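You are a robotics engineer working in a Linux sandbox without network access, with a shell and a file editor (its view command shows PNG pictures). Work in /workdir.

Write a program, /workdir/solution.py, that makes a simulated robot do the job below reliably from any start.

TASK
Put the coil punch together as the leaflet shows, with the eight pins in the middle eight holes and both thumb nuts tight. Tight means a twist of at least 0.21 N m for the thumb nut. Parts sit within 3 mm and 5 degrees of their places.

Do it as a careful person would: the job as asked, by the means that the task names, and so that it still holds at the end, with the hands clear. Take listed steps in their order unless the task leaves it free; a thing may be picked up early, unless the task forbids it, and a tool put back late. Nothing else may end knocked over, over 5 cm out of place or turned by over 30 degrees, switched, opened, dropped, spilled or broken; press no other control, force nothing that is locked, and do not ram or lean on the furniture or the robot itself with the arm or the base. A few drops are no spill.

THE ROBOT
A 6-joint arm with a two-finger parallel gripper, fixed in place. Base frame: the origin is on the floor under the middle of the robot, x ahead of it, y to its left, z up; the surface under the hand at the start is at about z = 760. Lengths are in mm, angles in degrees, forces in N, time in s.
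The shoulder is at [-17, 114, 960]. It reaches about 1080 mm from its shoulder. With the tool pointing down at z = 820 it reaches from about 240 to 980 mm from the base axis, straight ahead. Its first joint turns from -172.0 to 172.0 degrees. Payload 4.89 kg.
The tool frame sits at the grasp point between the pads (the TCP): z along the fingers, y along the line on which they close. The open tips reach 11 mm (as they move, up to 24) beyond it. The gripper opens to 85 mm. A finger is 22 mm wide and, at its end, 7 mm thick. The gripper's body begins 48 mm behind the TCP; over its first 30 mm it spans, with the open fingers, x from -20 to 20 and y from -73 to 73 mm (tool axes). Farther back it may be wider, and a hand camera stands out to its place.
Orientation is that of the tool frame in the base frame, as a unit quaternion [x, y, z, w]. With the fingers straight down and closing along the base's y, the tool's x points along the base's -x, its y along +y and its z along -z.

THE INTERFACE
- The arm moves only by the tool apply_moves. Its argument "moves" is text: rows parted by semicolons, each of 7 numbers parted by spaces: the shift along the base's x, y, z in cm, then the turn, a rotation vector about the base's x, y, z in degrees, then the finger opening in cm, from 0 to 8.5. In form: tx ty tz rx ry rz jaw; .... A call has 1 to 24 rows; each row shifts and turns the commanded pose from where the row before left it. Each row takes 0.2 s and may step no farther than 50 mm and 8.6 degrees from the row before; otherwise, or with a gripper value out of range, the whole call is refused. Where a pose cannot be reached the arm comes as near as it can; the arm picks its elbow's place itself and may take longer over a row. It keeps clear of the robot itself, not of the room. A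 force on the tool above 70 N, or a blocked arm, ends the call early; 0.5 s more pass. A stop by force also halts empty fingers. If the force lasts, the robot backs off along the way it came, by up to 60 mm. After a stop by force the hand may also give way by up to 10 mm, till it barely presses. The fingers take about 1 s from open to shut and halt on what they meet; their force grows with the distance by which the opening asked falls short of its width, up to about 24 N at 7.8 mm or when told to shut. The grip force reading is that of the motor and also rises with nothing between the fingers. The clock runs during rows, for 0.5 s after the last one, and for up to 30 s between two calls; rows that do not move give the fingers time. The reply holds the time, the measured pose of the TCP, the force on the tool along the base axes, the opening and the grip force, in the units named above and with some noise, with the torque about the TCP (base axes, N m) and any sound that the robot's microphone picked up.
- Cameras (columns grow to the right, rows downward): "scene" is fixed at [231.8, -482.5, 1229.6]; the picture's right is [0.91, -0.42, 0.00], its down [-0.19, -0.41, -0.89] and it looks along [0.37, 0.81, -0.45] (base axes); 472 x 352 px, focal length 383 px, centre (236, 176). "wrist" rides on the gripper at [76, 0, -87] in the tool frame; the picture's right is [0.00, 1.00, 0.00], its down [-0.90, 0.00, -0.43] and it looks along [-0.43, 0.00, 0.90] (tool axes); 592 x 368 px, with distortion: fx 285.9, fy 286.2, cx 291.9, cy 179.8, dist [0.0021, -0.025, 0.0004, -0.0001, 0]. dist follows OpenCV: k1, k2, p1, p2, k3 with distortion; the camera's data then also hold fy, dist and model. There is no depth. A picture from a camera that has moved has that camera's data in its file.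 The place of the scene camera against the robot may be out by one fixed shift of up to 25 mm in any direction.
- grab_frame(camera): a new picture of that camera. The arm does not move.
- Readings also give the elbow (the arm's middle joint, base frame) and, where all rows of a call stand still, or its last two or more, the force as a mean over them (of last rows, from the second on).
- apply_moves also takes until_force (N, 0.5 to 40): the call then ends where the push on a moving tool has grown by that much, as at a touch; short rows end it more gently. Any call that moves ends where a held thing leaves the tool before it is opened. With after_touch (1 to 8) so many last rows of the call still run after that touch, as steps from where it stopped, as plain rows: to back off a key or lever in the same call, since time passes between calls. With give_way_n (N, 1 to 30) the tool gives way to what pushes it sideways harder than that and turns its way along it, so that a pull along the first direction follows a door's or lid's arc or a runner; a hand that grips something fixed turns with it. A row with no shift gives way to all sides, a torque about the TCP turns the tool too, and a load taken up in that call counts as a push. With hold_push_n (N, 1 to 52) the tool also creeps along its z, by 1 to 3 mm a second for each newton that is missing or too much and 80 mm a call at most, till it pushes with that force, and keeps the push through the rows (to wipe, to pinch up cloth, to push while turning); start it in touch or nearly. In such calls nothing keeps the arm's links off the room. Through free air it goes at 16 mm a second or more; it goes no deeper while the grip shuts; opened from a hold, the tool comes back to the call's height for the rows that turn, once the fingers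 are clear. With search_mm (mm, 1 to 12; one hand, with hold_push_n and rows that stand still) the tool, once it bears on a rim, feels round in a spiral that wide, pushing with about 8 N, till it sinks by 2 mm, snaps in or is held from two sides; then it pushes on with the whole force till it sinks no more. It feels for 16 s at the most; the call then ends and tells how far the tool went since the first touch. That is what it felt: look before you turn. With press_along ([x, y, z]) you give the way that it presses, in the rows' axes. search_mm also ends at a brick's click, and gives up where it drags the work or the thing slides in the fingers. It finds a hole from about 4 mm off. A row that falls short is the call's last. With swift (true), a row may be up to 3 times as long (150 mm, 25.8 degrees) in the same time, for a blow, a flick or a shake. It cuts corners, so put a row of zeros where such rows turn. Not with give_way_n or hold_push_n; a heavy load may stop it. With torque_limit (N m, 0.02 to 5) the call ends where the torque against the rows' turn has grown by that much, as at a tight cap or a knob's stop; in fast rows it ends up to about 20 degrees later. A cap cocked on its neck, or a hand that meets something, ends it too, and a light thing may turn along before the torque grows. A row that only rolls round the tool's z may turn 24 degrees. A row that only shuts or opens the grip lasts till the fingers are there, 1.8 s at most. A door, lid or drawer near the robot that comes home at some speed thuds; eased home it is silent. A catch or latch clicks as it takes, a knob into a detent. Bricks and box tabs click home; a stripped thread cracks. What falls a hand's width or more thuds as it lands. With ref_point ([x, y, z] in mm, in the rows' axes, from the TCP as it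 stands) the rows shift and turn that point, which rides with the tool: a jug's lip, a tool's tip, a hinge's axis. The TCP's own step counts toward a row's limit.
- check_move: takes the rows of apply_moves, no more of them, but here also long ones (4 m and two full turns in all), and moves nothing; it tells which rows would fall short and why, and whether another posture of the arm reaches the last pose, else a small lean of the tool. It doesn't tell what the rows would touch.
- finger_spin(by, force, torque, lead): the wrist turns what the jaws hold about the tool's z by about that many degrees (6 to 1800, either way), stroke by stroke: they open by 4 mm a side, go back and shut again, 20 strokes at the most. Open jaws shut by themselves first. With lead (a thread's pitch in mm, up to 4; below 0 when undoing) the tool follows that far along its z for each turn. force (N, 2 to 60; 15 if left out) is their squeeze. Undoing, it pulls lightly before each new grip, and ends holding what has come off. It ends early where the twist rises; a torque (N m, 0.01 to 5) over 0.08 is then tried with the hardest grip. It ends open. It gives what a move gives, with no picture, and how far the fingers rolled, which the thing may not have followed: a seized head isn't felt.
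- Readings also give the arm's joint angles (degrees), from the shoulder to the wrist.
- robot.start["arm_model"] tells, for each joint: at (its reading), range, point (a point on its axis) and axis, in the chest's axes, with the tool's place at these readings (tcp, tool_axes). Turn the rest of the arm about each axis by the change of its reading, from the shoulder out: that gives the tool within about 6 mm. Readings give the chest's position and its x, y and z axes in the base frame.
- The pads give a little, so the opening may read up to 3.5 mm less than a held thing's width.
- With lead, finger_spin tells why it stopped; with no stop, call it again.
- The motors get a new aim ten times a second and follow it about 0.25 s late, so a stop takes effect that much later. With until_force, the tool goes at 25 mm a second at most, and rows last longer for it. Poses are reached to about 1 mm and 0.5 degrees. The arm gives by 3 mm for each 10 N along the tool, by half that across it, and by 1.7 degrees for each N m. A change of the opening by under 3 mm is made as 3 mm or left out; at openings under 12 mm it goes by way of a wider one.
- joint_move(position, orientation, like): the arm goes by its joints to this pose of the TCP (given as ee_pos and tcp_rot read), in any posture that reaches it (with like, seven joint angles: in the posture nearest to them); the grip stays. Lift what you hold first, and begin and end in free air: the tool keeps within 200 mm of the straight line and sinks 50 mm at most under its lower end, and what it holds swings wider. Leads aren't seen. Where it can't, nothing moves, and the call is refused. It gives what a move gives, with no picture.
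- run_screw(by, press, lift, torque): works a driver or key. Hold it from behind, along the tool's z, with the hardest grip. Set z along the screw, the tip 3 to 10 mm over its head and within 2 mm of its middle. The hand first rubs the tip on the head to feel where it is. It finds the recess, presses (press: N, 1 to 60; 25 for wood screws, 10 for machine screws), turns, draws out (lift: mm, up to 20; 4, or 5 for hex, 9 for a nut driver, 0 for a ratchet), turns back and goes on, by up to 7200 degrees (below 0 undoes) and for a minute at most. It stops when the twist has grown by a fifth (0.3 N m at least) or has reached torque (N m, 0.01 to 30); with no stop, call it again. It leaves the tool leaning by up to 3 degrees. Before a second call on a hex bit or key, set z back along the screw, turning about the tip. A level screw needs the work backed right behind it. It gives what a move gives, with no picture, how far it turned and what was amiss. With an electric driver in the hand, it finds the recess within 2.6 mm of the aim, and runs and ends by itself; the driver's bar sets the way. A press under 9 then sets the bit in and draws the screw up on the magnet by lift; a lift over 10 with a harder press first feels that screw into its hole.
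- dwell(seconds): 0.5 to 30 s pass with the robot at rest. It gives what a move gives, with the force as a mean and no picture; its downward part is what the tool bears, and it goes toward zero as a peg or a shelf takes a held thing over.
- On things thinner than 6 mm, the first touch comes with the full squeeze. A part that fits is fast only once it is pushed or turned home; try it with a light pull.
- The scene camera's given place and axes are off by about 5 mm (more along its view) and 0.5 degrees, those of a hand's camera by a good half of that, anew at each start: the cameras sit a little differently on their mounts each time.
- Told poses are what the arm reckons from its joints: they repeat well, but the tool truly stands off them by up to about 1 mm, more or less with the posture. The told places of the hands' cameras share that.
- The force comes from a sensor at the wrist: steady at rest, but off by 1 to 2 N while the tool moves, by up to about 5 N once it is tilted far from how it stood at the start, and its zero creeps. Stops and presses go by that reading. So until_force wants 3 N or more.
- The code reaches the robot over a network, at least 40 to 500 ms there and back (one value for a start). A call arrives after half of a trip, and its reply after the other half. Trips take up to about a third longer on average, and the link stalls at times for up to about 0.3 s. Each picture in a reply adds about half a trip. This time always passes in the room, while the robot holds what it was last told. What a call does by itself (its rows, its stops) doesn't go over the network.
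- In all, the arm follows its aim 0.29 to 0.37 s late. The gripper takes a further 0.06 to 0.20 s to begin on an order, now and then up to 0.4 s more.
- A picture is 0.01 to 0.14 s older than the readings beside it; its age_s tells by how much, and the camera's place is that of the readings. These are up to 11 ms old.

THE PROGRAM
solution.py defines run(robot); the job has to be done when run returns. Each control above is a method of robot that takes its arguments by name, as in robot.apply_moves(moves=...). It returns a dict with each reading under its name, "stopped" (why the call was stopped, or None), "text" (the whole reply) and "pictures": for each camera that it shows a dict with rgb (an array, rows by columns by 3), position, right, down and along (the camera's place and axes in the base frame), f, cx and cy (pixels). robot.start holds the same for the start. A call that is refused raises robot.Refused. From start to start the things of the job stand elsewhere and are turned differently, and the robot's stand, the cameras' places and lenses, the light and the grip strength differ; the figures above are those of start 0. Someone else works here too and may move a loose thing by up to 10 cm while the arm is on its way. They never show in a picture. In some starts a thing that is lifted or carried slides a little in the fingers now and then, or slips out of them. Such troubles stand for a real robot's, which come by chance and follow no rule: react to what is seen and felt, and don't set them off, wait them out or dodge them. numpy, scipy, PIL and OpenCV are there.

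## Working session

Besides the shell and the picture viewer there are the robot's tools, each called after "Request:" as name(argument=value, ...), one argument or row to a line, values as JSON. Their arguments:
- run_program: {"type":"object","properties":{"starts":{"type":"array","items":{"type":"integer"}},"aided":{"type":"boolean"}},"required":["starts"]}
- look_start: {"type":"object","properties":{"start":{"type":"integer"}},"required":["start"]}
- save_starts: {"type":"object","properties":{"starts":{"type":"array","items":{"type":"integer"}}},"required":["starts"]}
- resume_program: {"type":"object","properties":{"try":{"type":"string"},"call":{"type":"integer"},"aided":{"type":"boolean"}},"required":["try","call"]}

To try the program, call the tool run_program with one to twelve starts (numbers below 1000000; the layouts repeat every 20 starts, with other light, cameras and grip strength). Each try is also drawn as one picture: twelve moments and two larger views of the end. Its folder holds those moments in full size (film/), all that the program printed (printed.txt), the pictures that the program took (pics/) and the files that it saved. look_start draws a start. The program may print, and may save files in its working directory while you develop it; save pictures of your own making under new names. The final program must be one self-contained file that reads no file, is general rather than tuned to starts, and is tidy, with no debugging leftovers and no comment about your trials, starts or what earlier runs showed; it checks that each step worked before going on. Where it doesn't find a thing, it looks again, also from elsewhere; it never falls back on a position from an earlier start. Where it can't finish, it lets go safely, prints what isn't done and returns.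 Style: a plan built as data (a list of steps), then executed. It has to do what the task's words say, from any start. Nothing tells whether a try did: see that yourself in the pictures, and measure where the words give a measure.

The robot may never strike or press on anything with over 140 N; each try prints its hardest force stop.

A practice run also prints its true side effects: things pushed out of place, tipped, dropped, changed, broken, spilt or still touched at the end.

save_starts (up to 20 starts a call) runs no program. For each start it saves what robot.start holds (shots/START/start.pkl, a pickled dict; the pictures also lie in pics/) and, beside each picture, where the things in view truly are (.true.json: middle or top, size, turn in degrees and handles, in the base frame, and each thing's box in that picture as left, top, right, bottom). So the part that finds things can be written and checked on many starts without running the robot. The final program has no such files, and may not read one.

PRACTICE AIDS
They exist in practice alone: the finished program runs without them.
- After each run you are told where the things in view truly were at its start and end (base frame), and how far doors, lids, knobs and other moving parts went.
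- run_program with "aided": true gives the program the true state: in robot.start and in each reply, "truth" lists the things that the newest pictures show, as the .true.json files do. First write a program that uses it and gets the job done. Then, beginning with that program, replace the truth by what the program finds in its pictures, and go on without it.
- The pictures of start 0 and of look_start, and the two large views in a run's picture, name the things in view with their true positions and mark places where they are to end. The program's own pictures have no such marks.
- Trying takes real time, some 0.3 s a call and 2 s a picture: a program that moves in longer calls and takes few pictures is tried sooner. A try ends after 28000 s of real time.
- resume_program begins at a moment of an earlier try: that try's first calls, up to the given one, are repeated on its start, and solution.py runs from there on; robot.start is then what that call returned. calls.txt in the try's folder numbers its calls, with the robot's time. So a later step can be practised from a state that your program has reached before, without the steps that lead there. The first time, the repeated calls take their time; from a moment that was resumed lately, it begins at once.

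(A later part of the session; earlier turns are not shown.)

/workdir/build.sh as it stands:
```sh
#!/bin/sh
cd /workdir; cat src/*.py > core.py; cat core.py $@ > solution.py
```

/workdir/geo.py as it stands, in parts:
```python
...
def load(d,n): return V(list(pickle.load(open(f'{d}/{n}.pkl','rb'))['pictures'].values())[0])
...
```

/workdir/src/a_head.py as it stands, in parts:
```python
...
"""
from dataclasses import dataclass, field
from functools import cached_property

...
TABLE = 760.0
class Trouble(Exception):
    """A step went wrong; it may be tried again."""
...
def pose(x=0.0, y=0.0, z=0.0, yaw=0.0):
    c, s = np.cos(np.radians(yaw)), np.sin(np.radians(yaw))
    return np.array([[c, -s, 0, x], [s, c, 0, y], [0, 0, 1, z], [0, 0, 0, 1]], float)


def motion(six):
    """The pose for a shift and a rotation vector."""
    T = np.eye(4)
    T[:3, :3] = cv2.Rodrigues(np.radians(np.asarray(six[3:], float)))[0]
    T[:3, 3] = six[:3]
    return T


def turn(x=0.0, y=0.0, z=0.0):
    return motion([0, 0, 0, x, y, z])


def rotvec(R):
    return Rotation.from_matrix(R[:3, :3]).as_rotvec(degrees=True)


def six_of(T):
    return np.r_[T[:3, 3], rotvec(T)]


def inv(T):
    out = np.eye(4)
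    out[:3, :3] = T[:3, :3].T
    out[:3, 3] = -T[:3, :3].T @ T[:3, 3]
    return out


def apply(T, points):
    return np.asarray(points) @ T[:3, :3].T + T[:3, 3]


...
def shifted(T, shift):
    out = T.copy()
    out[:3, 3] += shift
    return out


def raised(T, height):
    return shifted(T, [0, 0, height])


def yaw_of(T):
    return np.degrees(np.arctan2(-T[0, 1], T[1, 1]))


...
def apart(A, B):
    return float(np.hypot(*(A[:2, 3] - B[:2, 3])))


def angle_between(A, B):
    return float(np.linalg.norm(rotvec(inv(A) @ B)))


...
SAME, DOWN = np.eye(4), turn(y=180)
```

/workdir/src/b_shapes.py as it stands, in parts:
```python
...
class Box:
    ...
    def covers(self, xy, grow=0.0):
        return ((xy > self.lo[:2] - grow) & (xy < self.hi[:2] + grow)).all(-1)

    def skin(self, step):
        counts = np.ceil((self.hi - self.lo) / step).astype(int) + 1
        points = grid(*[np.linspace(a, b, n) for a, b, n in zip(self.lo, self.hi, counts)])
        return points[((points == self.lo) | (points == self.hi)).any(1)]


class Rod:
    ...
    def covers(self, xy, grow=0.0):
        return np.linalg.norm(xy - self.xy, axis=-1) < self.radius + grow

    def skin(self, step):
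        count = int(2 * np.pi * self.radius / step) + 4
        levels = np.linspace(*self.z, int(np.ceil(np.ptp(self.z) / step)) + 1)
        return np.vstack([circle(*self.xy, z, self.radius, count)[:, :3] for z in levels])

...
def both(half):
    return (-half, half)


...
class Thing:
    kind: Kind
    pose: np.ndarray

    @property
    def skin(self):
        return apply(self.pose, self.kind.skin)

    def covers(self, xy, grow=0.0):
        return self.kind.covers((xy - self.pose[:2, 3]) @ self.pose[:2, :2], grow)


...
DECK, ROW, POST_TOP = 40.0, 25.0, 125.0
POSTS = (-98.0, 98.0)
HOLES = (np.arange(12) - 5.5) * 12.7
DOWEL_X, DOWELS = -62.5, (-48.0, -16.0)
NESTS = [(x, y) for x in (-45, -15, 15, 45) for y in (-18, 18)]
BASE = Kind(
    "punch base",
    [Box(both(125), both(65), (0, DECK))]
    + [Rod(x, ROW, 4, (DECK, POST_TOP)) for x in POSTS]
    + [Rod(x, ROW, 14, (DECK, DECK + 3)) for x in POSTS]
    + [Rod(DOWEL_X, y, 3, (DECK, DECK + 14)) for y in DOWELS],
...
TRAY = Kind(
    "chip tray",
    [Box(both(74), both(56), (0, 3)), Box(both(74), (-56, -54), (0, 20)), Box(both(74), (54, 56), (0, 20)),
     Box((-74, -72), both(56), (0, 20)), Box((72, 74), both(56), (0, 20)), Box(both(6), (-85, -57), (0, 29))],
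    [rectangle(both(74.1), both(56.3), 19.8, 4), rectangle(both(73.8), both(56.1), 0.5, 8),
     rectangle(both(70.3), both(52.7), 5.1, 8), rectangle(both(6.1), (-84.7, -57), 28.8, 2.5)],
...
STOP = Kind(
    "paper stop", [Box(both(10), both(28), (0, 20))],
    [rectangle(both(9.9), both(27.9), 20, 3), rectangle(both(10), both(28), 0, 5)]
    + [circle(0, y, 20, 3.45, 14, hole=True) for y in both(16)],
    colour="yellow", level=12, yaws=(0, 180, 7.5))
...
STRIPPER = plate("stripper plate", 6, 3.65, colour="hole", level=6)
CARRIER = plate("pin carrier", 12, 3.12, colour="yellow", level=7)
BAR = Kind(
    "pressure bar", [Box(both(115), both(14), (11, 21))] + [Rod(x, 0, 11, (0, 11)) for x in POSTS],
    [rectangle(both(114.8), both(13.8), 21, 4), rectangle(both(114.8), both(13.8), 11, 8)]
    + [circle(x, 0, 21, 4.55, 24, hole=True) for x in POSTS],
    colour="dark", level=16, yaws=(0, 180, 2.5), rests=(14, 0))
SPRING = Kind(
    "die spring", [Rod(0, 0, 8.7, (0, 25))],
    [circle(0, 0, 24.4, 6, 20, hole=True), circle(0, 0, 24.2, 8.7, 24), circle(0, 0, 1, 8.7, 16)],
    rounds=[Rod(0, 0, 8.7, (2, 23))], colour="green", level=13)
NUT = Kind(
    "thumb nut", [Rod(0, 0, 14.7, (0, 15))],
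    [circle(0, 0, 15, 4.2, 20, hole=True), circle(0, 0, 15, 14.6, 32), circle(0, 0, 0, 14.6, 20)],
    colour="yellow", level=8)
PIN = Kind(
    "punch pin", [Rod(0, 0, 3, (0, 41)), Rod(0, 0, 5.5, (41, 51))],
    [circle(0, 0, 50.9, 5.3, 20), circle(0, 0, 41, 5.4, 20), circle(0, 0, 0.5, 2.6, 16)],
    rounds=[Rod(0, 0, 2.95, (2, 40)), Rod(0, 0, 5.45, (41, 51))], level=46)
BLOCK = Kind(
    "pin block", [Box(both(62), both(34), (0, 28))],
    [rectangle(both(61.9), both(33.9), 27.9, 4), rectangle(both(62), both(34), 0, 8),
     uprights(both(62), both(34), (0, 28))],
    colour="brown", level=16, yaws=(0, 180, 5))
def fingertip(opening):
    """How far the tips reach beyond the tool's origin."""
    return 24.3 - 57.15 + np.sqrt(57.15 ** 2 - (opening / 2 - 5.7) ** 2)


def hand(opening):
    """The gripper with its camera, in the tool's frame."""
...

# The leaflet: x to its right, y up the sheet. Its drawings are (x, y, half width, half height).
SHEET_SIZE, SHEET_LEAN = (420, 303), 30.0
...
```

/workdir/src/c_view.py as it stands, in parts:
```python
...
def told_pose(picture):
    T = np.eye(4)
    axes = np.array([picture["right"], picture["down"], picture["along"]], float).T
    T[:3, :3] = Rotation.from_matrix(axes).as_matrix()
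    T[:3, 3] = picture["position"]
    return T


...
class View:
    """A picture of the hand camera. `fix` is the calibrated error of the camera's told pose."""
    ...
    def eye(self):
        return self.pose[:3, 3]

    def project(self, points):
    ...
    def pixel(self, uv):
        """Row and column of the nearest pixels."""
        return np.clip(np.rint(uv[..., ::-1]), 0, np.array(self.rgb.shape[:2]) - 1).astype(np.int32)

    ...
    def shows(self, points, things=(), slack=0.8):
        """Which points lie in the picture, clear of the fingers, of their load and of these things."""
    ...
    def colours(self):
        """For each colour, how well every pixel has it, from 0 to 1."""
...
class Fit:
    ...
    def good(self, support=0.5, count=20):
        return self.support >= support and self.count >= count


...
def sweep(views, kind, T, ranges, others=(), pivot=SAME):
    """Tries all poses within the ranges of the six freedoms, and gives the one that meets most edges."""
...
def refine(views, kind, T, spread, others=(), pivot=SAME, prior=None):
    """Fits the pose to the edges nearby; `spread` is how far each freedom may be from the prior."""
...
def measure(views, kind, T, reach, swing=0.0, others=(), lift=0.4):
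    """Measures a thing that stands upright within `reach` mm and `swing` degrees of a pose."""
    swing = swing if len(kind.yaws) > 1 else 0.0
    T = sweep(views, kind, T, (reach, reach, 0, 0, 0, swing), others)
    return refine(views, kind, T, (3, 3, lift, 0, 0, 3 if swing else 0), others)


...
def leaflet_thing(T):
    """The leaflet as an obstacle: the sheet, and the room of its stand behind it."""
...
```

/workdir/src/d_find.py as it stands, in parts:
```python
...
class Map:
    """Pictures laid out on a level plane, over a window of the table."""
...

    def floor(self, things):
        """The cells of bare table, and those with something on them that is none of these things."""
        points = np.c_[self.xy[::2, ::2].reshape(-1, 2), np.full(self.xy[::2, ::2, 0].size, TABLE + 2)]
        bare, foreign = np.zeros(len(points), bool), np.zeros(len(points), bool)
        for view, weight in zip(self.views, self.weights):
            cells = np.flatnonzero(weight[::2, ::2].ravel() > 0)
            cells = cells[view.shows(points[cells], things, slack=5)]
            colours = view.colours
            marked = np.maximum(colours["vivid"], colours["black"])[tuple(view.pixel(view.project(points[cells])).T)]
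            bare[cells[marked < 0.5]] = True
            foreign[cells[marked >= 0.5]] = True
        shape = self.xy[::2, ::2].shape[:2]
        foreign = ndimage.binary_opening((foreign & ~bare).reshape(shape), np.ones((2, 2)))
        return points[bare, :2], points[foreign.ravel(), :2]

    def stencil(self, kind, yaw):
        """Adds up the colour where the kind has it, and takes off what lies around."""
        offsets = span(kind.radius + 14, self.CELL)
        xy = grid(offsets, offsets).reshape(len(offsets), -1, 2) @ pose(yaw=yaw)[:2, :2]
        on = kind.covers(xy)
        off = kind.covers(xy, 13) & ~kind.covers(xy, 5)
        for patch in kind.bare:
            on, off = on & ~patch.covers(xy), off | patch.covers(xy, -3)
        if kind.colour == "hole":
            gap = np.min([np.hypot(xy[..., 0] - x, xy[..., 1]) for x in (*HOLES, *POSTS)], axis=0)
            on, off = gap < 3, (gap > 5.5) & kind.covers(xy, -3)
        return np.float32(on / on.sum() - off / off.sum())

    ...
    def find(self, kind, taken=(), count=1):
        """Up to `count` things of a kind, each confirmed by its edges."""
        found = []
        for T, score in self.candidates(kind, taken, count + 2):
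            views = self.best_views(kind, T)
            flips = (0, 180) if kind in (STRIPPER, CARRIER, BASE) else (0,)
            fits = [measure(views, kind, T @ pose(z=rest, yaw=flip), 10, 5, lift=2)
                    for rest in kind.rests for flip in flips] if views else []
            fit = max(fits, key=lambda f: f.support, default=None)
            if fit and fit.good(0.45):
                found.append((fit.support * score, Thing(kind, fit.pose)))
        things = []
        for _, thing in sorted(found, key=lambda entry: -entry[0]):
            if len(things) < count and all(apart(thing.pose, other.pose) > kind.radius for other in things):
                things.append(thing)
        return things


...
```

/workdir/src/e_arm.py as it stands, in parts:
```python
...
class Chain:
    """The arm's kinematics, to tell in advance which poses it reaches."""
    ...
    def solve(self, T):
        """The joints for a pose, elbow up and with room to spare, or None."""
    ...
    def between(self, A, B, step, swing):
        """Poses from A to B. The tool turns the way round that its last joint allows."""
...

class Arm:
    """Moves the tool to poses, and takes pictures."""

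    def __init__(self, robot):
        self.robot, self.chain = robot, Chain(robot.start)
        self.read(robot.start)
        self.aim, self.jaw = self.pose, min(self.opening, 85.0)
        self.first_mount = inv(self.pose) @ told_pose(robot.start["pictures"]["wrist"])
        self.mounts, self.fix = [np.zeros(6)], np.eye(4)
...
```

```bash
cd /workdir && python3 - <<'EOF'
p='src/d_find.py'; s=open(p).read()
a=s.index('    def floor(self'); b=s.index('    def stencil(')
s=s[:a]+'''    def floor(self, things):
        """The points of bare table, and those with something on them that is none of these things."""
        xy = self.xy[::2, ::2].reshape(-1, 2)
        points = np.c_[xy, np.full(len(xy), TABLE + 2)]
        votes = np.zeros((len(xy), 3))
        for view, weight in zip(self.views, self.weights):
            weight = weight[::2, ::2].ravel()
            cells = np.flatnonzero(weight > 0)
            cells = cells[view.shows(points[cells], things, slack=5)]
            pixels = tuple(view.pixel(view.project(points[cells])).T)
            marked = np.maximum(view.colours["vivid"], view.colours["black"])[pixels]
            votes[cells] += weight[cells, None] * np.c_[view.colours["white"][pixels], marked, np.ones(len(cells))]
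        for thing in things:
            votes[thing.covers(xy, 8)] = 0
        bare, foreign = (votes[:, :2] > 0.5 * votes[:, 2:]).T
        foreign = ndimage.binary_opening(foreign.reshape(self.xy[::2, ::2].shape[:2]), np.ones((2, 2))).ravel()
        return xy[bare], xy[foreign], xy[votes[:, 2] > 0]

'''+s[b:]
s=s.replace('''            if fit and fit.good(0.45):
                found.append((fit.support * score, Thing(kind, fit.pose)))''','''            if fit and fit.good(0.45):
                fit.pose[2, 3] = TABLE + min(kind.rests, key=lambda rest: abs(TABLE + rest - fit.pose[2, 3]))
                found.append((fit.support * score, Thing(kind, fit.pose)))''')
open(p,'w').write(s)

p='src/b_shapes.py'; s=open(p).read()
s=s.replace('''    kind: Kind
    pose: np.ndarray

''','''    kind: Kind
    pose: np.ndarray
    riders: list = field(default_factory=list)      # things that sit in or on it

    def move_to(self, T):
        for rider in self.riders:
            rider.move_to(T @ inv(self.pose) @ rider.pose)
        self.pose = T

''')
s=s.replace('''# The leaflet: x''','''@lru_cache(maxsize=None)
def hand_skin(opening):
    return np.vstack([solid.skin(6.0) for solid in hand(opening)])


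# The leaflet: x''')
open(p,'w').write(s)
p='src/a_head.py'; s=open(p).read()
s=s.replace('import cached_property','import cached_property, lru_cache').replace('from dataclasses','from copy import copy\nfrom dataclasses')
open(p,'w').write(s)

p='src/e_arm.py'; s=open(p).read()
a=s.index('class Arm:')
s=s[:a].rstrip()+'''

    def through(self, start, goals, step=40.0):
        poses = [start]
        for goal in goals:
            poses += self.between(poses[-1], goal, step, 8.0)
        return poses[1:]

    def reaches(self, *poses):
        return all(self.solve(T) is not None for T in poses)

    def drawn_in(self, T, distance):
        """The pose, that much nearer to the robot."""
        outward = np.r_[T[:2, 3] - self.points[0, :2], 0]
        return shifted(T, -distance * outward / np.linalg.norm(outward))

    def within_reach(self, T):
        """The nearest pose toward the robot that the arm reaches."""
        nearer = (self.drawn_in(T, distance) for distance in range(0, 300, 15))
        return next((near for near in nearer if self.reaches(near)), T)


class Arm:
    """Moves the tool to poses, and takes pictures."""

    def __init__(self, robot):
        self.robot, self.chain = robot, Chain(robot.start)
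        self.read(robot.start)
        self.aim, self.jaw = self.pose, min(self.opening, 85.0)
        self.first_mount = inv(self.pose) @ told_pose(robot.start["pictures"]["wrist"])
        self.mounts, self.fix = [np.zeros(6)], SAME

    def read(self, reply):
        self.reply = reply
        self.pose = np.eye(4)
        self.pose[:3, :3] = Rotation.from_quat(reply["tcp_rot"]).as_matrix()
        self.pose[:3, 3] = reply["ee_pos"]
        self.force, self.torque = np.array(reply["wrist_force"]), np.array(reply["wrist_torque"])
        self.opening = reply["width"]

    def rows(self, poses):
        steps = [np.r_[(B[:3, 3] - A[:3, 3]) / 10, rotvec(B @ inv(A)), self.jaw / 10]
                 for A, B in zip([self.aim] + poses, poses)]
        return "; ".join(" ".join(f"{value:.4f}" for value in step) for step in steps)

    def can_follow(self, poses):
        some = poses[::-1][::len(poses) // 24 + 1][::-1]
        return not self.robot.check_move(moves=self.rows(some))["would fall short"]

    def follow(self, poses, jaw=None, rest=0, **options):
        """Runs through the poses, a row each. Tells whether it got to the end."""
        self.jaw = self.jaw if jaw is None else float(np.clip(jaw, 0, 85))
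        poses = poses + [poses[-1] if poses else self.aim] * rest
        for first in range(0, len(poses), 24):
            some = poses[first:first + 24]
            self.read(self.robot.apply_moves(moves=self.rows(some), **options))
            self.aim = some[-1]
            miss = six_of(inv(self.aim) @ self.pose)
            if self.reply["stopped"] or np.linalg.norm(miss[:3]) > 8 or np.linalg.norm(miss[3:]) > 3:
                self.aim = self.pose
                return False
        return True

    def move(self, *goals, step=40.0, **options):
        return self.follow(self.chain.through(self.aim, goals, step), **options)

    def rise(self, height, **options):
        return self.move(raised(self.aim, height), **options)

    def grip(self, opening):
        self.follow([], jaw=opening, rest=3)

    def settle(self, goal, points, tolerance):
        """Goes to the goal, and corrects until these points of the tool's frame are where they belong."""
        self.move(goal)
        wanted = apply(goal, points)
        for _ in range(6):
            miss = wanted - apply(self.pose, points)
            if np.hypot(*miss[:, :2].T).max() < tolerance and abs(miss[:, 2]).max() < 1:
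                break
            twist = rotvec(goal @ inv(self.pose))
            twist *= abs(twist) > (0.4, 0.4, 0.15 if len(points) > 1 else 1.0)
            better = turn(*twist) @ self.pose
            self.aim = self.pose
            self.move(shifted(better, (wanted - apply(better, points)).mean(0)))

    def view(self):
        picture = self.robot.grab_frame(camera="wrist")["pictures"]["wrist"]
        told = told_pose(picture)
        self.mounts.append(six_of(inv(self.first_mount) @ inv(self.pose) @ told))
        mount = self.first_mount @ motion(np.median(self.mounts, axis=0))
        return View(picture, self.fix, told @ inv(mount), self.opening)

'''
open(p,'w').write(s)
EOF
cat > src/f_bench.py <<'EOF'

# ---------------------------------------------------------------- the bench

STOCK = {BASE: 1, TRAY: 1, BLOCK: 1, CARRIER: 1, STRIPPER: 1, BAR: 1, STOP: 1, NUT: 2, SPRING: 2}


class Bench:
    """What is known of the table: the leaflet, the things of the job, bare cloth and foreign things."""

    def __init__(self, leaflet):
        self.leaflet, self.things = leaflet, []
        self.bare, self.foreign = np.zeros((0, 2)), np.zeros((0, 2))

    def all_of(self, kind):
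        return [thing for thing in self.things if thing.kind is kind]

    @property
    def base(self):
        return self.all_of(BASE)[0]

    def loose(self, kind):
        return [thing for thing in self.all_of(kind) if thing not in self.base.riders]

    def others(self, thing):
        """The things that may hide a part of this one."""
        return [other for other in self.things
                if other is not thing and apart(other.pose, thing.pose) < other.kind.radius + thing.kind.radius + 80]

    def add(self, thing):
        self.things.append(thing)
        if thing.kind is BLOCK:
            thing.riders = [Thing(PIN, thing.pose @ pose(x, y, 4)) for x, y in NESTS]
            self.things += thing.riders

    def take_stock(self, chart):
        """Adds the things that are still missing, and tells whether all are there now."""
        for kind, count in STOCK.items():
            for thing in chart.find(kind, self.things, count - len(self.all_of(kind))):
                self.add(thing)
        return all(len(self.all_of(kind)) == count for kind, count in STOCK.items())

    def note_floor(self, chart):
        bare, foreign, seen = chart.floor(self.things)
        if len(seen):
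            fresh = cKDTree(seen)
            self.bare, self.foreign = (np.vstack([old[fresh.query(old)[0] > 3], new])
                                       for old, new in ((self.bare, bare), (self.foreign, foreign)))

    def obstacles(self, without=()):
        points = [thing.skin for thing in self.things + [self.leaflet] if thing not in without]
        points += [np.c_[self.foreign, np.full(len(self.foreign), TABLE + z)] for z in (4, 12, 20)]
        return cKDTree(np.vstack(points), balanced_tree=False)


def gap(obstacles, points, poses, most=30.0):
    """How near these points of the tool's frame come to an obstacle, at any of the poses."""
    moved = np.vstack([apply(T, points) for T in poses])
    return min(most, obstacles.query(moved, distance_upper_bound=most)[0].min())


# ---------------------------------------------------------------- grips

@dataclass(eq=False)
class Grip:
    tool: np.ndarray        # the tool's pose in the part's frame
    width: float
    opening: float          # before taking and after letting go
    cost: float


def grips(width, tips, spots=((0, 0),), yaws=(0, 180), leans=(0,), room=12.0, cost=0.0):
    """Grips with the fingertips at that height. At yaw 0 the fingers close along the part's y."""
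    return [Grip(pose(x, y, tips + 5 + 11 * abs(np.sin(np.radians(lean))), yaw) @ DOWN @ turn(y=lean)
                 @ pose(z=5 - fingertip(width)), width, width + room, cost + abs(lean) / 5)
            for x, y in spots for yaw in yaws for lean in leans]


ROUND = tuple(range(0, 360, 20))
LEANS = (0, -15, 15, -30, 30, -45, 45)
HANDLE = [(0, -72.5)]

# For each part: the turns that leave it the same, the grips to fit it with, and those that merely move it.
TURNS = {TRAY: (0,), STOP: (0, 180), STRIPPER: (0,), CARRIER: (0,), BAR: (0, 180),
         SPRING: ROUND, NUT: ROUND, PIN: ROUND}
GRIPS = {TRAY: grips(13, 9, HANDLE, (-90,), room=16) + grips(13, 9, HANDLE, (90,), room=16, cost=15),
         STOP: grips(20, 5, yaws=(90, -90)),
         STRIPPER: grips(34, -1), CARRIER: grips(34, 1), BAR: grips(28, 8),
         SPRING: grips(18, 13, yaws=ROUND[::2]), NUT: grips(30, 3, yaws=ROUND[::2]),
         PIN: grips(11, 42.5, [(3, 0)], (180,)) + grips(11, 42.5, [(3, 0)], (0,), cost=5)}
MOVING_GRIPS = {
    TRAY: grips(13, 9, HANDLE, (90, -90), LEANS, room=16)
    + grips(3, 7, [(73, 0), (-73, 0), (73, 35), (-73, 35), (73, -35), (-73, -35)], (90, -90), LEANS, 18, 8)
    + grips(3, 7, [(0, 55), (50, 55), (-50, 55), (45, -55), (-45, -55)], (0, 180), LEANS, 18, 8),
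    STOP: grips(20, 5, yaws=(90, -90), leans=LEANS) + grips(56, 5, leans=LEANS, cost=6),
    STRIPPER: grips(34, 1, leans=LEANS), CARRIER: grips(34, 1, leans=LEANS), BAR: grips(28, 8, leans=LEANS),
    SPRING: grips(18, 7, yaws=(0,), leans=LEANS), NUT: grips(30, 3, yaws=(0,), leans=LEANS)}

EOF
cat > src/g_hand.py <<'EOF'

# ---------------------------------------------------------------- looking, carrying, taking and letting go

OVERHEAD = TABLE + 360      # the hand passes over everything here, the leaflet too
CARRY = TABLE + 150         # what is carried passes over the posts here
LOOK = 70.0                 # a part is measured from this far above its grip


def overlook(point):
    """A tool pose from which the camera looks down at a point of the table."""
    radius, azimuth = np.hypot(*point), np.degrees(np.arctan2(point[1], point[0]))
    reach = np.clip(radius - 35, 380, 780)
    lean = max(0.0, np.degrees(np.arctan2(radius - reach + 76, 445)) - 14)
    return pose(yaw=azimuth) @ pose(reach, 0, OVERHEAD) @ DOWN @ turn(y=-0.8 * lean)


class Hand:
    """The arm at the bench."""

    def __init__(self, robot):
        self.arm = Arm(robot)
        self.chain = self.arm.chain
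        self.bench = None
        self.held = self.grip = self.hold = None        # `hold` is the held thing's pose in the tool's frame

    # -- moving

    def body(self):
        """Points on the hand and its load, in the tool's frame."""
        points = hand_skin(round(self.arm.jaw))
        return np.vstack([points, apply(self.hold, self.held.kind.skin)]) if self.held else points

    def ways(self, goal, points):
        """Waypoints to the goal: straight if it is near, else over the top and ever wider round the leaflet."""
        start = self.arm.aim
        if apart(start, goal) < 90 and angle_between(start, goal) < 30:
            yield [goal]
        for level in (CARRY, CARRY + 60, OVERHEAD - 60):
            ends = [self.chain.within_reach(raised(T, max(0.0, level - apply(T, points)[:, 2].min())))
                    for T in (start, goal)]
            yield ends + [goal]
            for detour in (70, 140, 220):
                inner = [self.chain.drawn_in(T, min(detour, max(0, np.hypot(*T[:2, 3]) - 450))) for T in ends]
                yield [ends[0], *inner, ends[1], goal]

    def travel(self, goal):
        points = self.body()[::2]
        obstacles = self.bench.obstacles(without=[self.held])
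        margin = min(18.0, 0.8 * gap(obstacles, points, [self.arm.aim, goal]))
        for way in self.ways(goal, points):
            poses = self.chain.through(self.arm.aim, way)
            if (gap(obstacles, points, self.chain.through(self.arm.aim, way, 20)) >= margin
                    and self.chain.reaches(*poses[::2]) and self.arm.can_follow(poses)):
                arrived = self.arm.follow(poses, rest=1)
                self.check_hold()
                if not arrived:
                    raise Trouble(f"the arm stopped on its way ({self.arm.reply['stopped']})")
                return
        raise Trouble("there is no free way for the hand")

    def strain(self, poses, opening, obstacles):
        """The cost of these poses of the empty hand, or None if one is out of reach or too tight."""
        joints = []
        for T in poses:
            joints.append(self.chain.solve(T))
            if joints[-1] is None:
                return None
        room = gap(obstacles, hand_skin(round(opening)), poses)
        if room < 5:
            return None
        return 150 / room + abs(joints[0][5]) / 30 + max(0.0, 45 - joints[-1][2]) / 4

    # -- looking

    def view(self):
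        view = self.arm.view()
        if self.held:
            self.held.pose = view.tool @ self.hold
            view.load = copy(self.held)
        return view

    def chart(self, views, middle, half):
        return Map(views, np.subtract(middle, half), np.add(middle, half), self.bench.leaflet)

    def find_leaflet(self):
        self.arm.move(raised(self.arm.aim, OVERHEAD - self.arm.aim[2, 3]), jaw=85)
        views = []
        for azimuth in (12, -20, 40, -5, 25):
            self.arm.move(pose(yaw=azimuth) @ pose(460, 0, OVERHEAD) @ DOWN @ turn(y=-42), rest=1)
            views.append(self.view())
            T, score = find_leaflet(views, pose(850, 100, TABLE, -90), (300, 750), 20, 26, 18)
            T, score = find_leaflet(views, T, (40, 30), 5, 10, 10)
            if score > 0.5 - 0.04 * len(views):
                self.bench = Bench(leaflet_thing(T))
                return
        raise Trouble("the leaflet is not to be seen")

    def overview(self, offset=(0, 0)):
        """Pictures of the whole table, which runs to both sides of the leaflet."""
        x, y = self.bench.leaflet.pose[:2, 3]
        views = []
        for i, side in enumerate((130, -130, -390, -650)):
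            for ahead in (470, 720, 970)[::1 - 2 * (i % 2)]:
                if ahead < x or side < -150:
                    self.arm.move(overlook(np.add((ahead, y + side), offset)), rest=1)
                    views.append(self.view())
        return views

    def whole_chart(self, views):
        return self.chart(views, (725, self.bench.leaflet.pose[1, 3] - 185), (475, 665))

    def calibrate(self):
        """Looks at the base with the hand turned three ways and moved aside, to find the camera's true mount."""
        base = self.bench.base
        above = self.chain.within_reach(pose(*base.pose[:2, 3], TABLE + 250, self.chain.azimuth(base.pose)) @ DOWN)
        above = self.chain.drawn_in(above, 30)
        views = []
        for T in (above @ pose(yaw=-90), above, raised(above @ pose(50, 40), 30), above @ pose(yaw=90)):
            self.travel(T)
            views.append(self.view())
        self.arm.fix, T = calibrate(views, base.pose, self.arm.fix)
        base.move_to(T)
        return views

    def sight(self, thing, views, reach=12.0, swing=5.0):
        """Measures a thing near its known pose. Tells whether it is there."""
        fit = measure(views, thing.kind, thing.pose, reach, swing, self.bench.others(thing), lift=0.7)
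        if fit.good(0.5):
            thing.move_to(fit.pose)
        return fit.good(0.5)

    def search(self, thing):
        """Seeks a thing that is not where it was: round that place first, then all over the table."""
        middle, views = thing.pose[:2, 3], []
        known = [other for other in self.bench.things if other is not thing and other not in thing.riders]
        for offset in ((0, 0), (-70, 70), (-70, -70), None):
            if offset:
                self.travel(overlook(middle + offset))
                views.append(self.view())
                chart = self.chart(views, middle, thing.kind.radius + 150)
            else:
                chart = self.whole_chart(self.overview())
            for found in chart.find(thing.kind, [other for other in known if other.kind is thing.kind]):
                thing.move_to(found.pose)
                return
        raise Trouble(f"the {thing.kind.name} is not to be found")

    # -- taking and letting go

    def check_hold(self):
        if self.held and self.arm.opening < max(self.grip.width - 5, 0.8):
            thing, self.held = self.held, None
            thing.pose = self.arm.pose @ self.hold
            raise Trouble(f"the {thing.kind.name} has slipped out of the fingers")

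    def taking(self, thing, grip, obstacles):
        """The cheapest turn of a thing for this grip, as (cost, turn), or None."""
        options = []
        for yaw in TURNS[thing.kind]:
            T = thing.pose @ pose(yaw=yaw) @ grip.tool
            cost = self.strain([T, raised(T, LOOK / 2), raised(T, LOOK)], grip.opening, obstacles)
            if cost is not None:
                options.append((cost, yaw))
        return min(options, default=None)

    def choose(self, thing, options):
        """The best of the (cost, grip, plan) options whose grip can be had where the thing lies, or None."""
        obstacles = self.bench.obstacles(without=[thing])
        best = None
        for cost, grip, plan in sorted(options, key=lambda option: option[0]):
            if best and cost > best[0] - 5:
                break
            take = self.taking(thing, grip, obstacles)
            if take and (not best or cost + take[0] < best[0]):
                best = (cost + take[0], take[1], grip, plan)
                if len(TURNS[thing.kind]) > 2:
                    break
        if best:
            thing.pose = thing.pose @ pose(yaw=best[1])
        return best and best[2:]

    def approach(self, thing, grip):
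        """Looks at a thing from above its grip. Tells whether it lies as the grip was chosen for."""
        before = thing.pose
        self.travel(raised(thing.pose @ grip.tool, LOOK))
        self.arm.grip(grip.opening)
        if not self.sight(thing, [self.view()]):
            self.search(thing)
            return False
        return apart(before, thing.pose) < 8 and angle_between(before, thing.pose) < 4

    def take(self, thing, grip):
        goal = thing.pose @ grip.tool
        self.arm.settle(raised(goal, 35), np.zeros((1, 3)), 0.6)
        if not (self.arm.rise(-15, step=15) and self.arm.rise(-20, step=2.5, until_force=6)):
            self.arm.rise(LOOK)
            raise Trouble(f"the fingers met something on their way to the {thing.kind.name}")
        self.arm.grip(0)
        if not -4.5 < self.arm.opening - grip.width < 2.5:
            self.arm.grip(grip.opening)
            self.arm.rise(LOOK)
            raise Trouble(f"the fingers did not close on the {thing.kind.name}")
        for other in self.bench.things:
            other.riders = [rider for rider in other.riders if rider is not thing]
        self.held, self.grip = thing, grip
        self.hold = inv(self.arm.pose) @ thing.pose
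        self.hold[1, 3] = inv(grip.tool)[1, 3]

    def lift(self, height=LOOK):
        self.arm.move(raised(self.arm.aim, min(height, 30)), step=8)
        if height > 30:
            self.arm.rise(height - 30)
        self.check_hold()

    def weigh_up(self, view):
        """Measures how the thing sits in the fingers, where it may have slid or swung."""
        view = copy(view)
        view.load = None
        kind, T = self.held.kind, view.tool @ self.hold
        pads = inv(self.hold) @ pose(z=fingertip(self.grip.width) - 6)
        yaw = 0.5 if len(kind.yaws) > 1 else 0.0
        fit = refine([view], kind, T, (0.7, 0.7, 0.4, 0.4, 0.7, yaw), pivot=pads)
        if not fit.good(0.7):
            slid = sweep([view], kind, T, (8, 0, 8, 0, 14, 0), pivot=pads)
            other = refine([view], kind, slid, (2, 0.7, 2, 0.4, 3, yaw), pivot=pads)
            fit = other if other.support > fit.support + 0.05 else fit
        if not fit.good(0.45, 15):
            raise Trouble(f"the {kind.name} cannot be made out in the fingers")
        self.hold = inv(view.tool) @ fit.pose

    def let_go(self, rise=LOOK):
        thing, self.held = self.held, None
        thing.pose = self.arm.pose @ self.hold
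        self.arm.grip(self.grip.opening)
        self.arm.move(self.chain.within_reach(raised(self.arm.aim, rise)), step=20, rest=1)

    def set_down(self, place):
        """Stands the held thing on the table."""
        thing = self.held
        self.travel(raised(place @ inv(self.hold), LOOK))
        self.weigh_up(self.view())
        self.arm.move(raised(place @ inv(self.hold), LOOK))
        if not self.arm.move(raised(place @ inv(self.hold), 5), step=5, until_force=6):
            self.lift()
            raise Trouble(f"something is in the way where the {thing.kind.name} was to be put down")
        self.arm.rise(-7, step=1, until_force=3)
        self.let_go()
        thing.pose = place
        if not self.sight(thing, [self.view()]):
            self.search(thing)

EOF
cat > src/h_work.py <<'EOF'

# ---------------------------------------------------------------- the work

@dataclass
class Step:
    name: str
    action: object
    kind: Kind = None
    seat: np.ndarray = None     # the part's place in the base's frame
    mouth: float = POST_TOP     # height of its underside where it meets post, dowel or hole
    guides: tuple = ((0, 0),)   # where on its underside they meet


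class Fitter(Hand):
    """Carries out the steps."""

    def survey(self, step):
        if not self.bench:
            self.find_leaflet()
        views = self.overview()
        chart = self.whole_chart(views)
        if not self.bench.take_stock(chart):
            chart = self.whole_chart(views + self.overview((-60, 110)))
            if not self.bench.take_stock(chart):
                raise Trouble("not all the parts are to be seen")
        self.bench.note_floor(chart)
        self.calibrate()

    def seating(self, step):
        """The grips with which the hand can bring a part to its seat, as options for `choose`."""
        base = self.bench.base
        obstacles = self.bench.obstacles(without=[base, *base.riders, *self.bench.all_of(step.kind)])
        for grip in GRIPS[step.kind]:
            T = base.pose @ step.seat @ grip.tool
            cost = self.strain([T, raised(T, step.mouth - step.seat[2, 3] + 25)], grip.opening, obstacles)
            if cost is not None:
                yield cost + grip.cost, grip, None

    def fetch(self, step):
        """Takes a part for the step, with a grip that serves at its seat."""
        for _ in range(5):
            thing = min(self.bench.loose(step.kind), key=lambda part: apart(part.pose, self.bench.base.pose))
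            choice = self.choose(thing, self.seating(step))
            if not choice:
                raise Trouble(f"there is no grip for the {thing.kind.name}")
            if self.approach(thing, choice[0]):
                self.take(thing, choice[0])
                self.lift()
                return
        raise Trouble(f"the {step.kind.name} cannot be taken")

    def aim_at(self, step):
        """Looks at the base and at the held part from beside the seat. Gives the seat's pose."""
        base = self.bench.base
        target = self.bench.all_of(CARRIER)[0] if step.kind is PIN else base
        above = raised(base.pose @ step.seat, step.mouth - step.seat[2, 3] + (12 if step.kind is PIN else 25))
        stand = above @ inv(self.hold)
        if step.kind is not PIN:
            obstacles = self.bench.obstacles(without=[self.held])
            stand = raised(stand, max(0.0, CARRY - above[2, 3]))
            middle = (inv(stand) @ base.pose)[:2, 3]
            sides = [stand @ pose(np.clip(middle[0] + 25, -60, 60), y) for y in both(55)]
            stand = max(sides, key=lambda T: self.chain.reaches(T) * gap(obstacles, self.body(), [T])
                        - 0.05 * apart(T, base.pose))
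        self.travel(stand)
        view = self.view()
        self.weigh_up(view)
        if not self.sight(target, [view], 6 if step.kind is PIN else 12):
            self.search(base)
            raise Trouble("the base has moved")
        if step.kind is PIN:
            return target.pose @ pose(step.seat[0, 3], 0, -29)
        return base.pose @ step.seat

    def bring_over(self, step, seat):
        """Holds the part right above its mouth."""
        guides = apply(self.hold, [(x, y, 0) for x, y in step.guides])
        mouth = raised(seat, step.mouth - step.seat[2, 3]) @ inv(self.hold)
        self.arm.move(raised(mouth, min(25.0, self.arm.aim[2, 3] - mouth[2, 3]) if step.kind is not STOP else 100))
        self.arm.settle(raised(mouth, 3), guides, 0.25)

    def thread_on(self, step):
        """Lowers the held part past its mouth. Gives its seat."""
        for _ in range(5):
            seat = self.aim_at(step)
            self.bring_over(step, seat)
            if self.arm.rise(-9, step=1, until_force=4):
                return seat
            self.lift(10)
        raise Trouble(f"the {step.kind.name} does not go on")

    def put_on(self, step):
        if not self.held:
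            self.fetch(step)
        thing = self.held
        seat = self.thread_on(step)
        for _ in range(4):
            left = (self.arm.pose @ self.hold)[2, 3] - seat[2, 3]
            if left < 4 or self.arm.rise(3 - left, step=4, until_force=8):
                break
        self.arm.rise(-5, step=1, until_force=3)
        self.let_go()
        self.confirm(thing, step)

    def confirm(self, thing, step):
        base = self.bench.base
        seat = base.pose @ step.seat
        thing.pose = seat
        fit = refine([self.view()], thing.kind, seat, (1, 1, 2, 0.5, 0.5, 0.5), self.bench.others(thing))
        print(step.name, six_of(inv(seat) @ fit.pose).round(2), round(fit.support, 2), fit.count)
        base.riders.append(thing)


PLATE = tuple((x, 0) for x in POSTS)
PLAN = [
    Step("find the parts", Fitter.survey),
    Step("paper stop on the dowels", Fitter.put_on, STOP, pose(DOWEL_X, -32, DECK), DECK + 14, ((0, -16), (0, 16))),
    Step("stripper plate on the posts", Fitter.put_on, STRIPPER, pose(0, ROW, 43), guides=PLATE),
    *[Step(f"spring {n} on its post", Fitter.put_on, SPRING, pose(x, ROW, 49)) for n, x in enumerate(POSTS, 1)],
    Step("pin carrier on the springs", Fitter.put_on, CARRIER, pose(0, ROW, 74), guides=PLATE),
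    *[Step(f"pin {n} in its hole", Fitter.put_on, PIN, pose(x, ROW, 45), 86) for n, x in enumerate(HOLES[2:10], 1)],
    Step("pressure bar on the posts", Fitter.put_on, BAR, pose(0, ROW, 86), guides=PLATE),
]


def run(robot):
    fitter = Fitter(robot)
    for step in PLAN:
        step.action(fitter, step)
EOF
cat > dev_log.py <<'EOF'

import pickle,time,traceback,sys
np.set_printoptions(precision=2,suppress=True,linewidth=200)
LOG=open('log.txt','w'); VIEWS=[]; NCALL=[0]; FITTER=[None]
def log(*a): print(f'[{NCALL[0]}]',*a,file=LOG,flush=True)
def _wrap(owner,name,after=None,before=None):
    g=globals(); f=getattr(owner,name) if owner else g[name]
    def w(*a,**k):
        if before: before(*a,**k)
        r=f(*a,**k)
        if after: after(r,*a,**k)
        return r
    if owner: setattr(owner,name,w)
    else: g[name]=w
def _v(v,*a):
    v.n=len(VIEWS); VIEWS.append(v); log('view',v.n)
    h=FITTER[0]
    pickle.dump(dict(v=(v.rgb.astype(np.uint8),v.told,v.tool,v.opening,h.arm.fix),load=v.load and (v.load.kind.name,v.load.pose),things=[(t.kind.name,t.pose) for t in h.bench.things] if h.bench else [],leaf=h.bench and h.bench.leaflet.pose),open(f'v{v.n:03d}.pkl','wb'))
_wrap(Hand,'view',_v)
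_wrap(Hand,'__init__',lambda r,s,*a:FITTER.__setitem__(0,s))
def _f(r,s,poses,jaw=None,rest=0,**o):
    if o or not r or not poses: log('  move',len(poses),o,'OK' if r else 'STOP '+str(s.reply['stopped'])[:90],'z %.1f'%(s.pose[2,3]-TABLE),'F',s.force.round(1),'M',s.torque,'w',s.opening)
_wrap(Arm,'follow',_f)
_wrap(Arm,'settle',lambda r,s,goal,points,tol:log('  settle',(apply(goal,points)-apply(s.pose,points)).ravel(),rotvec(goal@inv(s.pose))))
def _r(r,views,kind,T,spread,others=(),pivot=SAME,prior=None):
    if sys._getframe(3).f_code.co_name not in('find','<listcomp>','calibrate'):
        log('  fit',sys._getframe(2).f_code.co_name,kind.name,[getattr(v,'n',0) for v in views],'d',six_of(inv(T@pivot)@r.pose@pivot),'at',r.pose[:3,3].round(1),round(yaw_of(r.pose),2),'sup %.2f/%d'%(r.support,r.count))
_wrap(None,'refine',_r)
_wrap(None,'calibrate',lambda r,*a:log('calib',six_of(r[0]),r[1][:3,3],yaw_of(r[1])))
_wrap(None,'find_leaflet',lambda r,*a:log('leaflet',r[0][:2,3],round(yaw_of(r[0])),round(r[1],2)))
_wrap(Trouble,'__init__',before=lambda s,m:log('TROUBLE',m))
class _Robot:
    def __init__(s,r): s.r=r; s.start=r.start; s.Refused=r.Refused
    def __getattr__(s,n):
        def f(**k):
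            NCALL[0]+=1; r=getattr(s.r,n)(**k); t=r.get('text','')
            if n=='check_move' and r['would fall short']: log('check',t[:200])
            if n=='finger_spin': log('spin',k,r['stopped'],r['ee_pos'],r['width'],r['wrist_force'],t[:t.find('time_s')][:300])
            for w in ('thud','click','crack'):
                if w in t: log('SOUND',w)
            return r
        return f
for _s in PLAN:
    def _mk(a):
        def w(f,s): log('== ',s.name,'t=%.0f cpu=%.0f'%(f.arm.reply['time_s'],time.process_time())); return a(f,s)
        return w
    _s.action=_mk(_s.action)
_run=run
def run(robot):
    try: _run(_Robot(robot))
    except Exception: log(traceback.format_exc()); print('CRASH',traceback.format_exc()[-300:])
EOF
./build.sh dev_log.py && python3 -c "import solution" && rm -f log.txt
```

```text
(no output)
```

Request:
run_program(
  starts=[15],
)

```text
start 15: the program ran to its end; ended at 48 s after 24 calls; force stops 0; side effects: none; picture: runs/010_start15/film.png
truly, at the start (base frame, mm): punch base middle [738.0, 215.0, 823.0], turned -91.0 degrees; chip tray middle [905.0, 34.0, 775.0], turned -177.0 degrees; paper stop middle [612.0, -22.0, 770.0], turned -5.0 degrees; stripper plate middle [663.0, 511.0, 777.0], turned -90.0 degrees; pin carrier middle [728.0, 511.0, 780.0], turned -90.0 degrees; pressure bar middle [510.0, 529.0, 770.0], turned 108.0 degrees; punch pin middle [687.0, 10.0, 790.0], turned -78.0 degrees; punch pin middle [693.0, -19.0, 790.0], turned -78.0 degrees; punch pin middle [699.0, -49.0, 790.0], turned -78.0 degrees; punch pin middle [705.0, -78.0, 790.0], turned -78.0 degrees; punch pin middle [722.0, 17.0, 790.0], turned -78.0 degrees; punch pin middle [728.0, -12.0, 790.0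], turned -78.0 degrees; punch pin middle [734.0, -41.0, 790.0], turned -78.0 degrees; punch pin middle [741.0, -71.0, 790.0], turned -78.0 degrees; die spring middle [467.0, -25.0, 772.0], turned -23.0 degrees; die spring middle [613.0, 333.0, 772.0], turned 9.0 degrees
truly, at the end (base frame, mm): punch base middle [738.0, 215.0, 823.0], turned -91.0 degrees; chip tray middle [905.0, 34.0, 775.0], turned -177.0 degrees; paper stop middle [612.0, -22.0, 770.0], turned -5.0 degrees; stripper plate middle [663.0, 511.0, 777.0], turned -90.0 degrees; pin carrier middle [728.0, 511.0, 780.0], turned -90.0 degrees; pressure bar middle [510.0, 529.0, 770.0], turned 108.0 degrees; punch pin middle [687.0, 10.0, 790.0], turned -78.0 degrees; punch pin middle [693.0, -19.0, 790.0], turned -78.0 degrees; punch pin middle [699.0, -49.0, 790.0], turned -78.0 degrees; punch pin middle [705.0, -78.0, 790.0], turned -78.0 degrees; punch pin middle [722.0, 17.0, 790.0], turned -78.0 degrees; punch pin middle [728.0, -12.0, 790.0], turned -78.0 degrees; punch pin middle [734.0, -41.0, 790.0], turned -78.0 degrees; punch pin middle [741.0, -71.0, 790.0], turned -78.0 degrees; die spring middle [467.0, -25.0, 772.0], turned -23.0 degrees; die spring middle [613.0, 333.0, 772.0], turned 9.0 degrees
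CRASH heck_move(moves=self.rows(some))["would fall short"]
               ~~~~~~~~~~~~~~~~~~~~~^^^^^^^^^^^^^^^^^^^^^^^
  File "solution.py", line 1448, in f
    if n=='check_move' and r['would fall short']: log('check',t[:200])
                           ~^^^^^^^^^^^^^^^^^^^^
KeyError: 'would fall short'
```

```bash
cd /workdir && sed -i 's/)\["would fall short"\]/).get("would fall short")/' src/e_arm.py && sed -i "s/if n=='check_move' and r\['would fall short'\]: log('check',t\[:200\])/if n=='check_move' and (r.get('would fall short') or NCALL[0]<26): log('check',r)/" dev_log.py && ./build.sh dev_log.py
```

```text
(no output)
```

Request:
run_program(
  starts=[15],
)

```text
start 15: the program ran to its end; ended at 182 s after 140 calls; force stops 0; side effects: die stripper is still touched; picture: runs/011_start15/film.png
truly, at the start (base frame, mm): punch base middle [738.0, 215.0, 823.0], turned -91.0 degrees; chip tray middle [905.0, 34.0, 775.0], turned -177.0 degrees; paper stop middle [612.0, -22.0, 770.0], turned -5.0 degrees; stripper plate middle [663.0, 511.0, 777.0], turned -90.0 degrees; pin carrier middle [728.0, 511.0, 780.0], turned -90.0 degrees; pressure bar middle [510.0, 529.0, 770.0], turned 108.0 degrees; punch pin middle [687.0, 10.0, 790.0], turned -78.0 degrees; punch pin middle [693.0, -19.0, 790.0], turned -78.0 degrees; punch pin middle [699.0, -49.0, 790.0], turned -78.0 degrees; punch pin middle [705.0, -78.0, 790.0], turned -78.0 degrees; punch pin middle [722.0, 17.0, 790.0], turned -78.0 degrees; punch pin middle [728.0, -12.0, 790.0], turned -78.0 degrees; punch pin middle [734.0, -41.0, 790.0], turned -78.0 degrees; punch pin middle [741.0, -71.0, 790.0], turned -78.0 degrees; die spring middle [467.0, -25.0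, 772.0], turned -23.0 degrees; die spring middle [613.0, 333.0, 772.0], turned 9.0 degrees
truly, at the end (base frame, mm): punch base middle [738.0, 215.0, 823.0], turned -91.0 degrees; chip tray middle [905.0, 34.0, 775.0], turned -177.0 degrees; paper stop middle [707.0, 278.0, 810.0], turned 89.0 degrees; stripper plate middle [764.0, 214.0, 897.0], turned -91.0 degrees; pin carrier middle [728.0, 511.0, 780.0], turned -90.0 degrees; pressure bar middle [510.0, 529.0, 770.0], turned 108.0 degrees; punch pin middle [687.0, 10.0, 790.0], turned -78.0 degrees; punch pin middle [693.0, -19.0, 790.0], turned -78.0 degrees; punch pin middle [699.0, -49.0, 790.0], turned -78.0 degrees; punch pin middle [705.0, -78.0, 790.0], turned -78.0 degrees; punch pin middle [722.0, 17.0, 790.0], turned -78.0 degrees; punch pin middle [728.0, -12.0, 790.0], turned -78.0 degrees; punch pin middle [734.0, -41.0, 790.0], turned -78.0 degrees; punch pin middle [741.0, -71.0, 790.0], turned -78.0 degrees; die spring middle [467.0, -25.0, 772.0], turned -23.0 degrees; die spring middle [613.0, 333.0, 772.0], turned 9.0 degrees
paper stop on the dowels [ 0.09 -0.2  -0.69 -0.1   0.02 -0.04] 1.0 76
CRASH                                                             ~^^^^^
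  File "solution.py", line 1378, in put_on
    seat = self.thread_on(step)
  File "solution.py", line 1372, in thread_on
    raise Trouble(f"the {step.kind.name} does not go on")
<run_path>.Trouble: the stripper plate does not go on
```

```bash
cd /workdir && grep -v '\] view' runs/011_start15/log.txt | cut -c1-230 | head -70
```

```text
[0] ==  find the parts t=0 cpu=0
[3] leaflet [870. 360.] -97 0.55
[3] leaflet [885. 365.] -95 0.65
[24] check {'stopped': None, 'text': 'every row is in reach', 'every row is in reach': '', 'pictures': {}}
[35]   fit calibrate punch base [11] d [ 0.55  0.32  0.74  0.08  0.   -0.07] at [739.  214.5 760.7] -91.01 sup 0.97/319
[35]   fit calibrate punch base [12] d [-0.   -0.33  0.8   0.16  0.02 -0.04] at [738.3 215.  760.8] -90.99 sup 0.95/354
[35]   fit calibrate punch base [13] d [ 0.18 -0.42  0.71  0.06 -0.02 -0.05] at [738.2 214.8 760.7] -91.0 sup 0.96/354
[35]   fit calibrate punch base [14] d [-0.67 -0.1   0.9   0.07 -0.01 -0.06] at [738.6 215.7 760.9] -91.0 sup 0.95/347
[35] calib [-0.12  0.47  1.    0.05  0.04 -0.1 ] [738.74 215.15 760.  ] -90.88878970315885
[35] ==  paper stop on the dowels t=62 cpu=22
[38]   move 0 {} OK z 99.6 F [0.2 0.2 0.3] M [-0.04  0.03  0.02] w 31.7
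[39]   fit measure paper stop [15] d [ 0.11  0.5  -0.76  0.   -0.   -0.08] at [611.8 -21.2 759.2] 174.96 sup 1.00/82
[41]   settle [-0.49  0.3  -0.23] [ 0.16 -0.01 -0.09]
[43]   move 8 {'until_force': 6} OK z 29.0 F [0.4 0.4 0.5] M [-0.07  0.06  0.01] w 31.7
[44]   move 0 {} OK z 29.1 F [ 0.1 -0.2  0.7] M [0.03 0.   0.  ] w 19.9
[49]   fit weigh_up paper stop [16] d [-0.92  0.93 -0.12 -0.04 -0.53  0.05] at [715.  225.  910.7] -91.31 sup 0.88/64
[49]   fit measure punch base [16] d [-0.05 -0.11  0.08  0.   -0.   -0.01] at [738.6 215.2 760.1] -90.9 sup 0.96/273
[57]   settle [ 0.2  -0.17 -0.07  0.2  -0.14 -0.08] [-0.26  0.02  0.05]
[58]   move 9 {'until_force': 4} OK z 78.0 F [-0.4 -0.3  0.6] M [ 0.03 -0.06  0.02] w 19.9
[59]   move 2 {'until_force': 8} OK z 73.1 F [-0.2  0.3  0.2] M [-0.08 -0.03  0.02] w 19.9
[60]   move 5 {'until_force': 3} OK z 69.2 F [-0.5  0.   2.7] M [ 0.02 -0.09  0.02] w 19.9
[61]   move 0 {} OK z 67.6 F [-0.5 -0.2 -0.3] M [ 0.03 -0.08  0.  ] w 31.7
[63]   fit confirm paper stop [17] d [ 0.09 -0.2  -0.69 -0.1   0.02 -0.04] at [707.4 278.1 799.4] -90.94 sup 1.00/76
[63] ==  stripper plate on the posts t=100 cpu=23
[66]   move 0 {} OK z 106.8 F [ 0.   0.  -0.1] M [-0.02  0.    0.  ] w 45.6
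[67]   fit measure stripper plate [18] d [ 0.16 -0.07 -0.4  -0.   -0.    0.14] at [663.9 512.1 773.6] -90.31 sup 0.87/239
[70]   settle [ 0.16 -0.52 -0.33] [-0.16  0.32  0.18]
[72]   move 8 {'until_force': 6} OK z 36.4 F [-0.1  0.   0.1] M [-0.01 -0.01 -0.01] w 45.6
[73]   move 0 {} OK z 36.6 F [0.3 0.  0.1] M [0.17 0.08 0.01] w 34.1
[78]   fit weigh_up stripper plate [19] d [ 0.68  0.8  -0.22  0.02 -0.01  0.1 ] at [707.7 190.3 910.5] -90.81 sup 0.78/162
[78]   fit measure punch base [19] d [-0.28  0.03 -0.47  0.    0.   -0.04] at [738.7 215.5 759.6] -90.94 sup 0.99/166
[86]   settle [-0.49  0.15 -0.21 -0.94  0.16 -0.18] [-0.01  0.02 -0.13]
[87]   move 9 {'until_force': 4} STOP stopped in row 7: the force on the tool changed by as much as was asked; the commanded pos z 147.3 F [-0.7  0.1 -2.7] M [-0.01  0.01  0.01] w 34.1
[91]   fit weigh_up stripper plate [20] d [ 0.1  -0.03 -0.02  0.08  0.16  0.03] at [709.8 189.8 909.4] -90.85 sup 0.78/160
[91]   fit measure punch base [20] d [ 0.24  0.14 -0.09  0.   -0.    0.  ] at [738.8 215.2 759.5] -90.94 sup 0.98/165
[99]   settle [-0.15 -0.77  0.24 -0.48 -0.77 -0.26] [ 0.15  0.1  -0.1 ]
[100]   move 9 {'until_force': 4} STOP stopped in row 6: the force on the tool changed by as much as was asked; the commanded pos z 146.9 F [-2.3 -1.9 -3.2] M [ 0.07 -0.02 -0.02] w 34.1
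[104]   fit weigh_up stripper plate [21] d [ 0.02 -0.01  0.08 -0.   -0.16  0.05] at [709.3 189.9 910.6] -90.9 sup 0.78/158
[104]   fit measure punch base [21] d [-0.13 -0.04  0.16  0.    0.   -0.01] at [738.8 215.4 759.7] -90.95 sup 0.99/165
[112]   settle [-0.96 -0.14  0.31 -1.16 -0.14  0.35] [-0.01  0.1  -0.06]
[113]   move 9 {'until_force': 4} STOP stopped in row 6: the force on the tool changed by as much as was asked; the commanded pos z 147.7 F [-0.1  0.  -2.4] M [0.01 0.03 0.02] w 34.1
[117]   fit weigh_up stripper plate [22] d [-0.03 -0.02  0.    0.06  0.08  0.01] at [708.7 189.4 909.6] -90.91 sup 0.78/158
[117]   fit measure punch base [22] d [ 0.04 -0.21 -0.11  0.    0.    0.02] at [738.6 215.3 759.6] -90.93 sup 0.98/168
[125]   settle [-1.04 -0.29 -0.47 -1.14 -0.29 -0.69] [ 0.07  0.16 -0.03]
[126]   move 9 {'until_force': 4} STOP stopped in row 8: the force on the tool changed by as much as was asked; the commanded pos z 147.1 F [ 0.  -0.2 -1.9] M [-0.04  0.03  0.02] w 34.1
[130]   fit weigh_up stripper plate [23] d [-0.08 -0.    0.04  0.01 -0.05  0.  ] at [709.5 189.2 909.8] -90.9 sup 0.80/158
[130]   fit measure punch base [23] d [ 0.08  0.05  0.2   0.   -0.   -0.  ] at [738.6 215.2 759.8] -90.93 sup 0.97/169
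[138]   settle [-0.69  0.04 -0.93 -0.79  0.04 -0.97] [ 0.01  0.17 -0.03]
[139]   move 9 {'until_force': 4} STOP stopped in row 8: the force on the tool changed by as much as was asked; the commanded pos z 146.9 F [-0.2 -0.3 -3.5] M [ 0.04  0.01 -0.03] w 34.1
[140] TROUBLE the stripper plate does not go on
[140] Traceback (most recent call last):
  File "solution.py", line 1461, in run
    try: _run(_Robot(robot))
         ~~~~^^^^^^^^^^^^^^^
  File "solution.py", line 1411, in run
    step.action(fitter, step)
    ~~~~~~~~~~~^^^^^^^^^^^^^^
  File "solution.py", line 1456, in w
    def w(f,s): log('== ',s.name,'t=%.0f cpu=%.0f'%(f.arm.reply['time_s'],time.process_time())); return a(f,s)
                                                                                                        ~^^^^^
  File "solution.py", line 1378, in put_on
    seat = self.thread_on(step)
  File "solution.py", line 1372, in thread_on
    raise Trouble(f"the {step.kind.name} does not go on")
<run_path>.Trouble: the stripper plate does not go on
```

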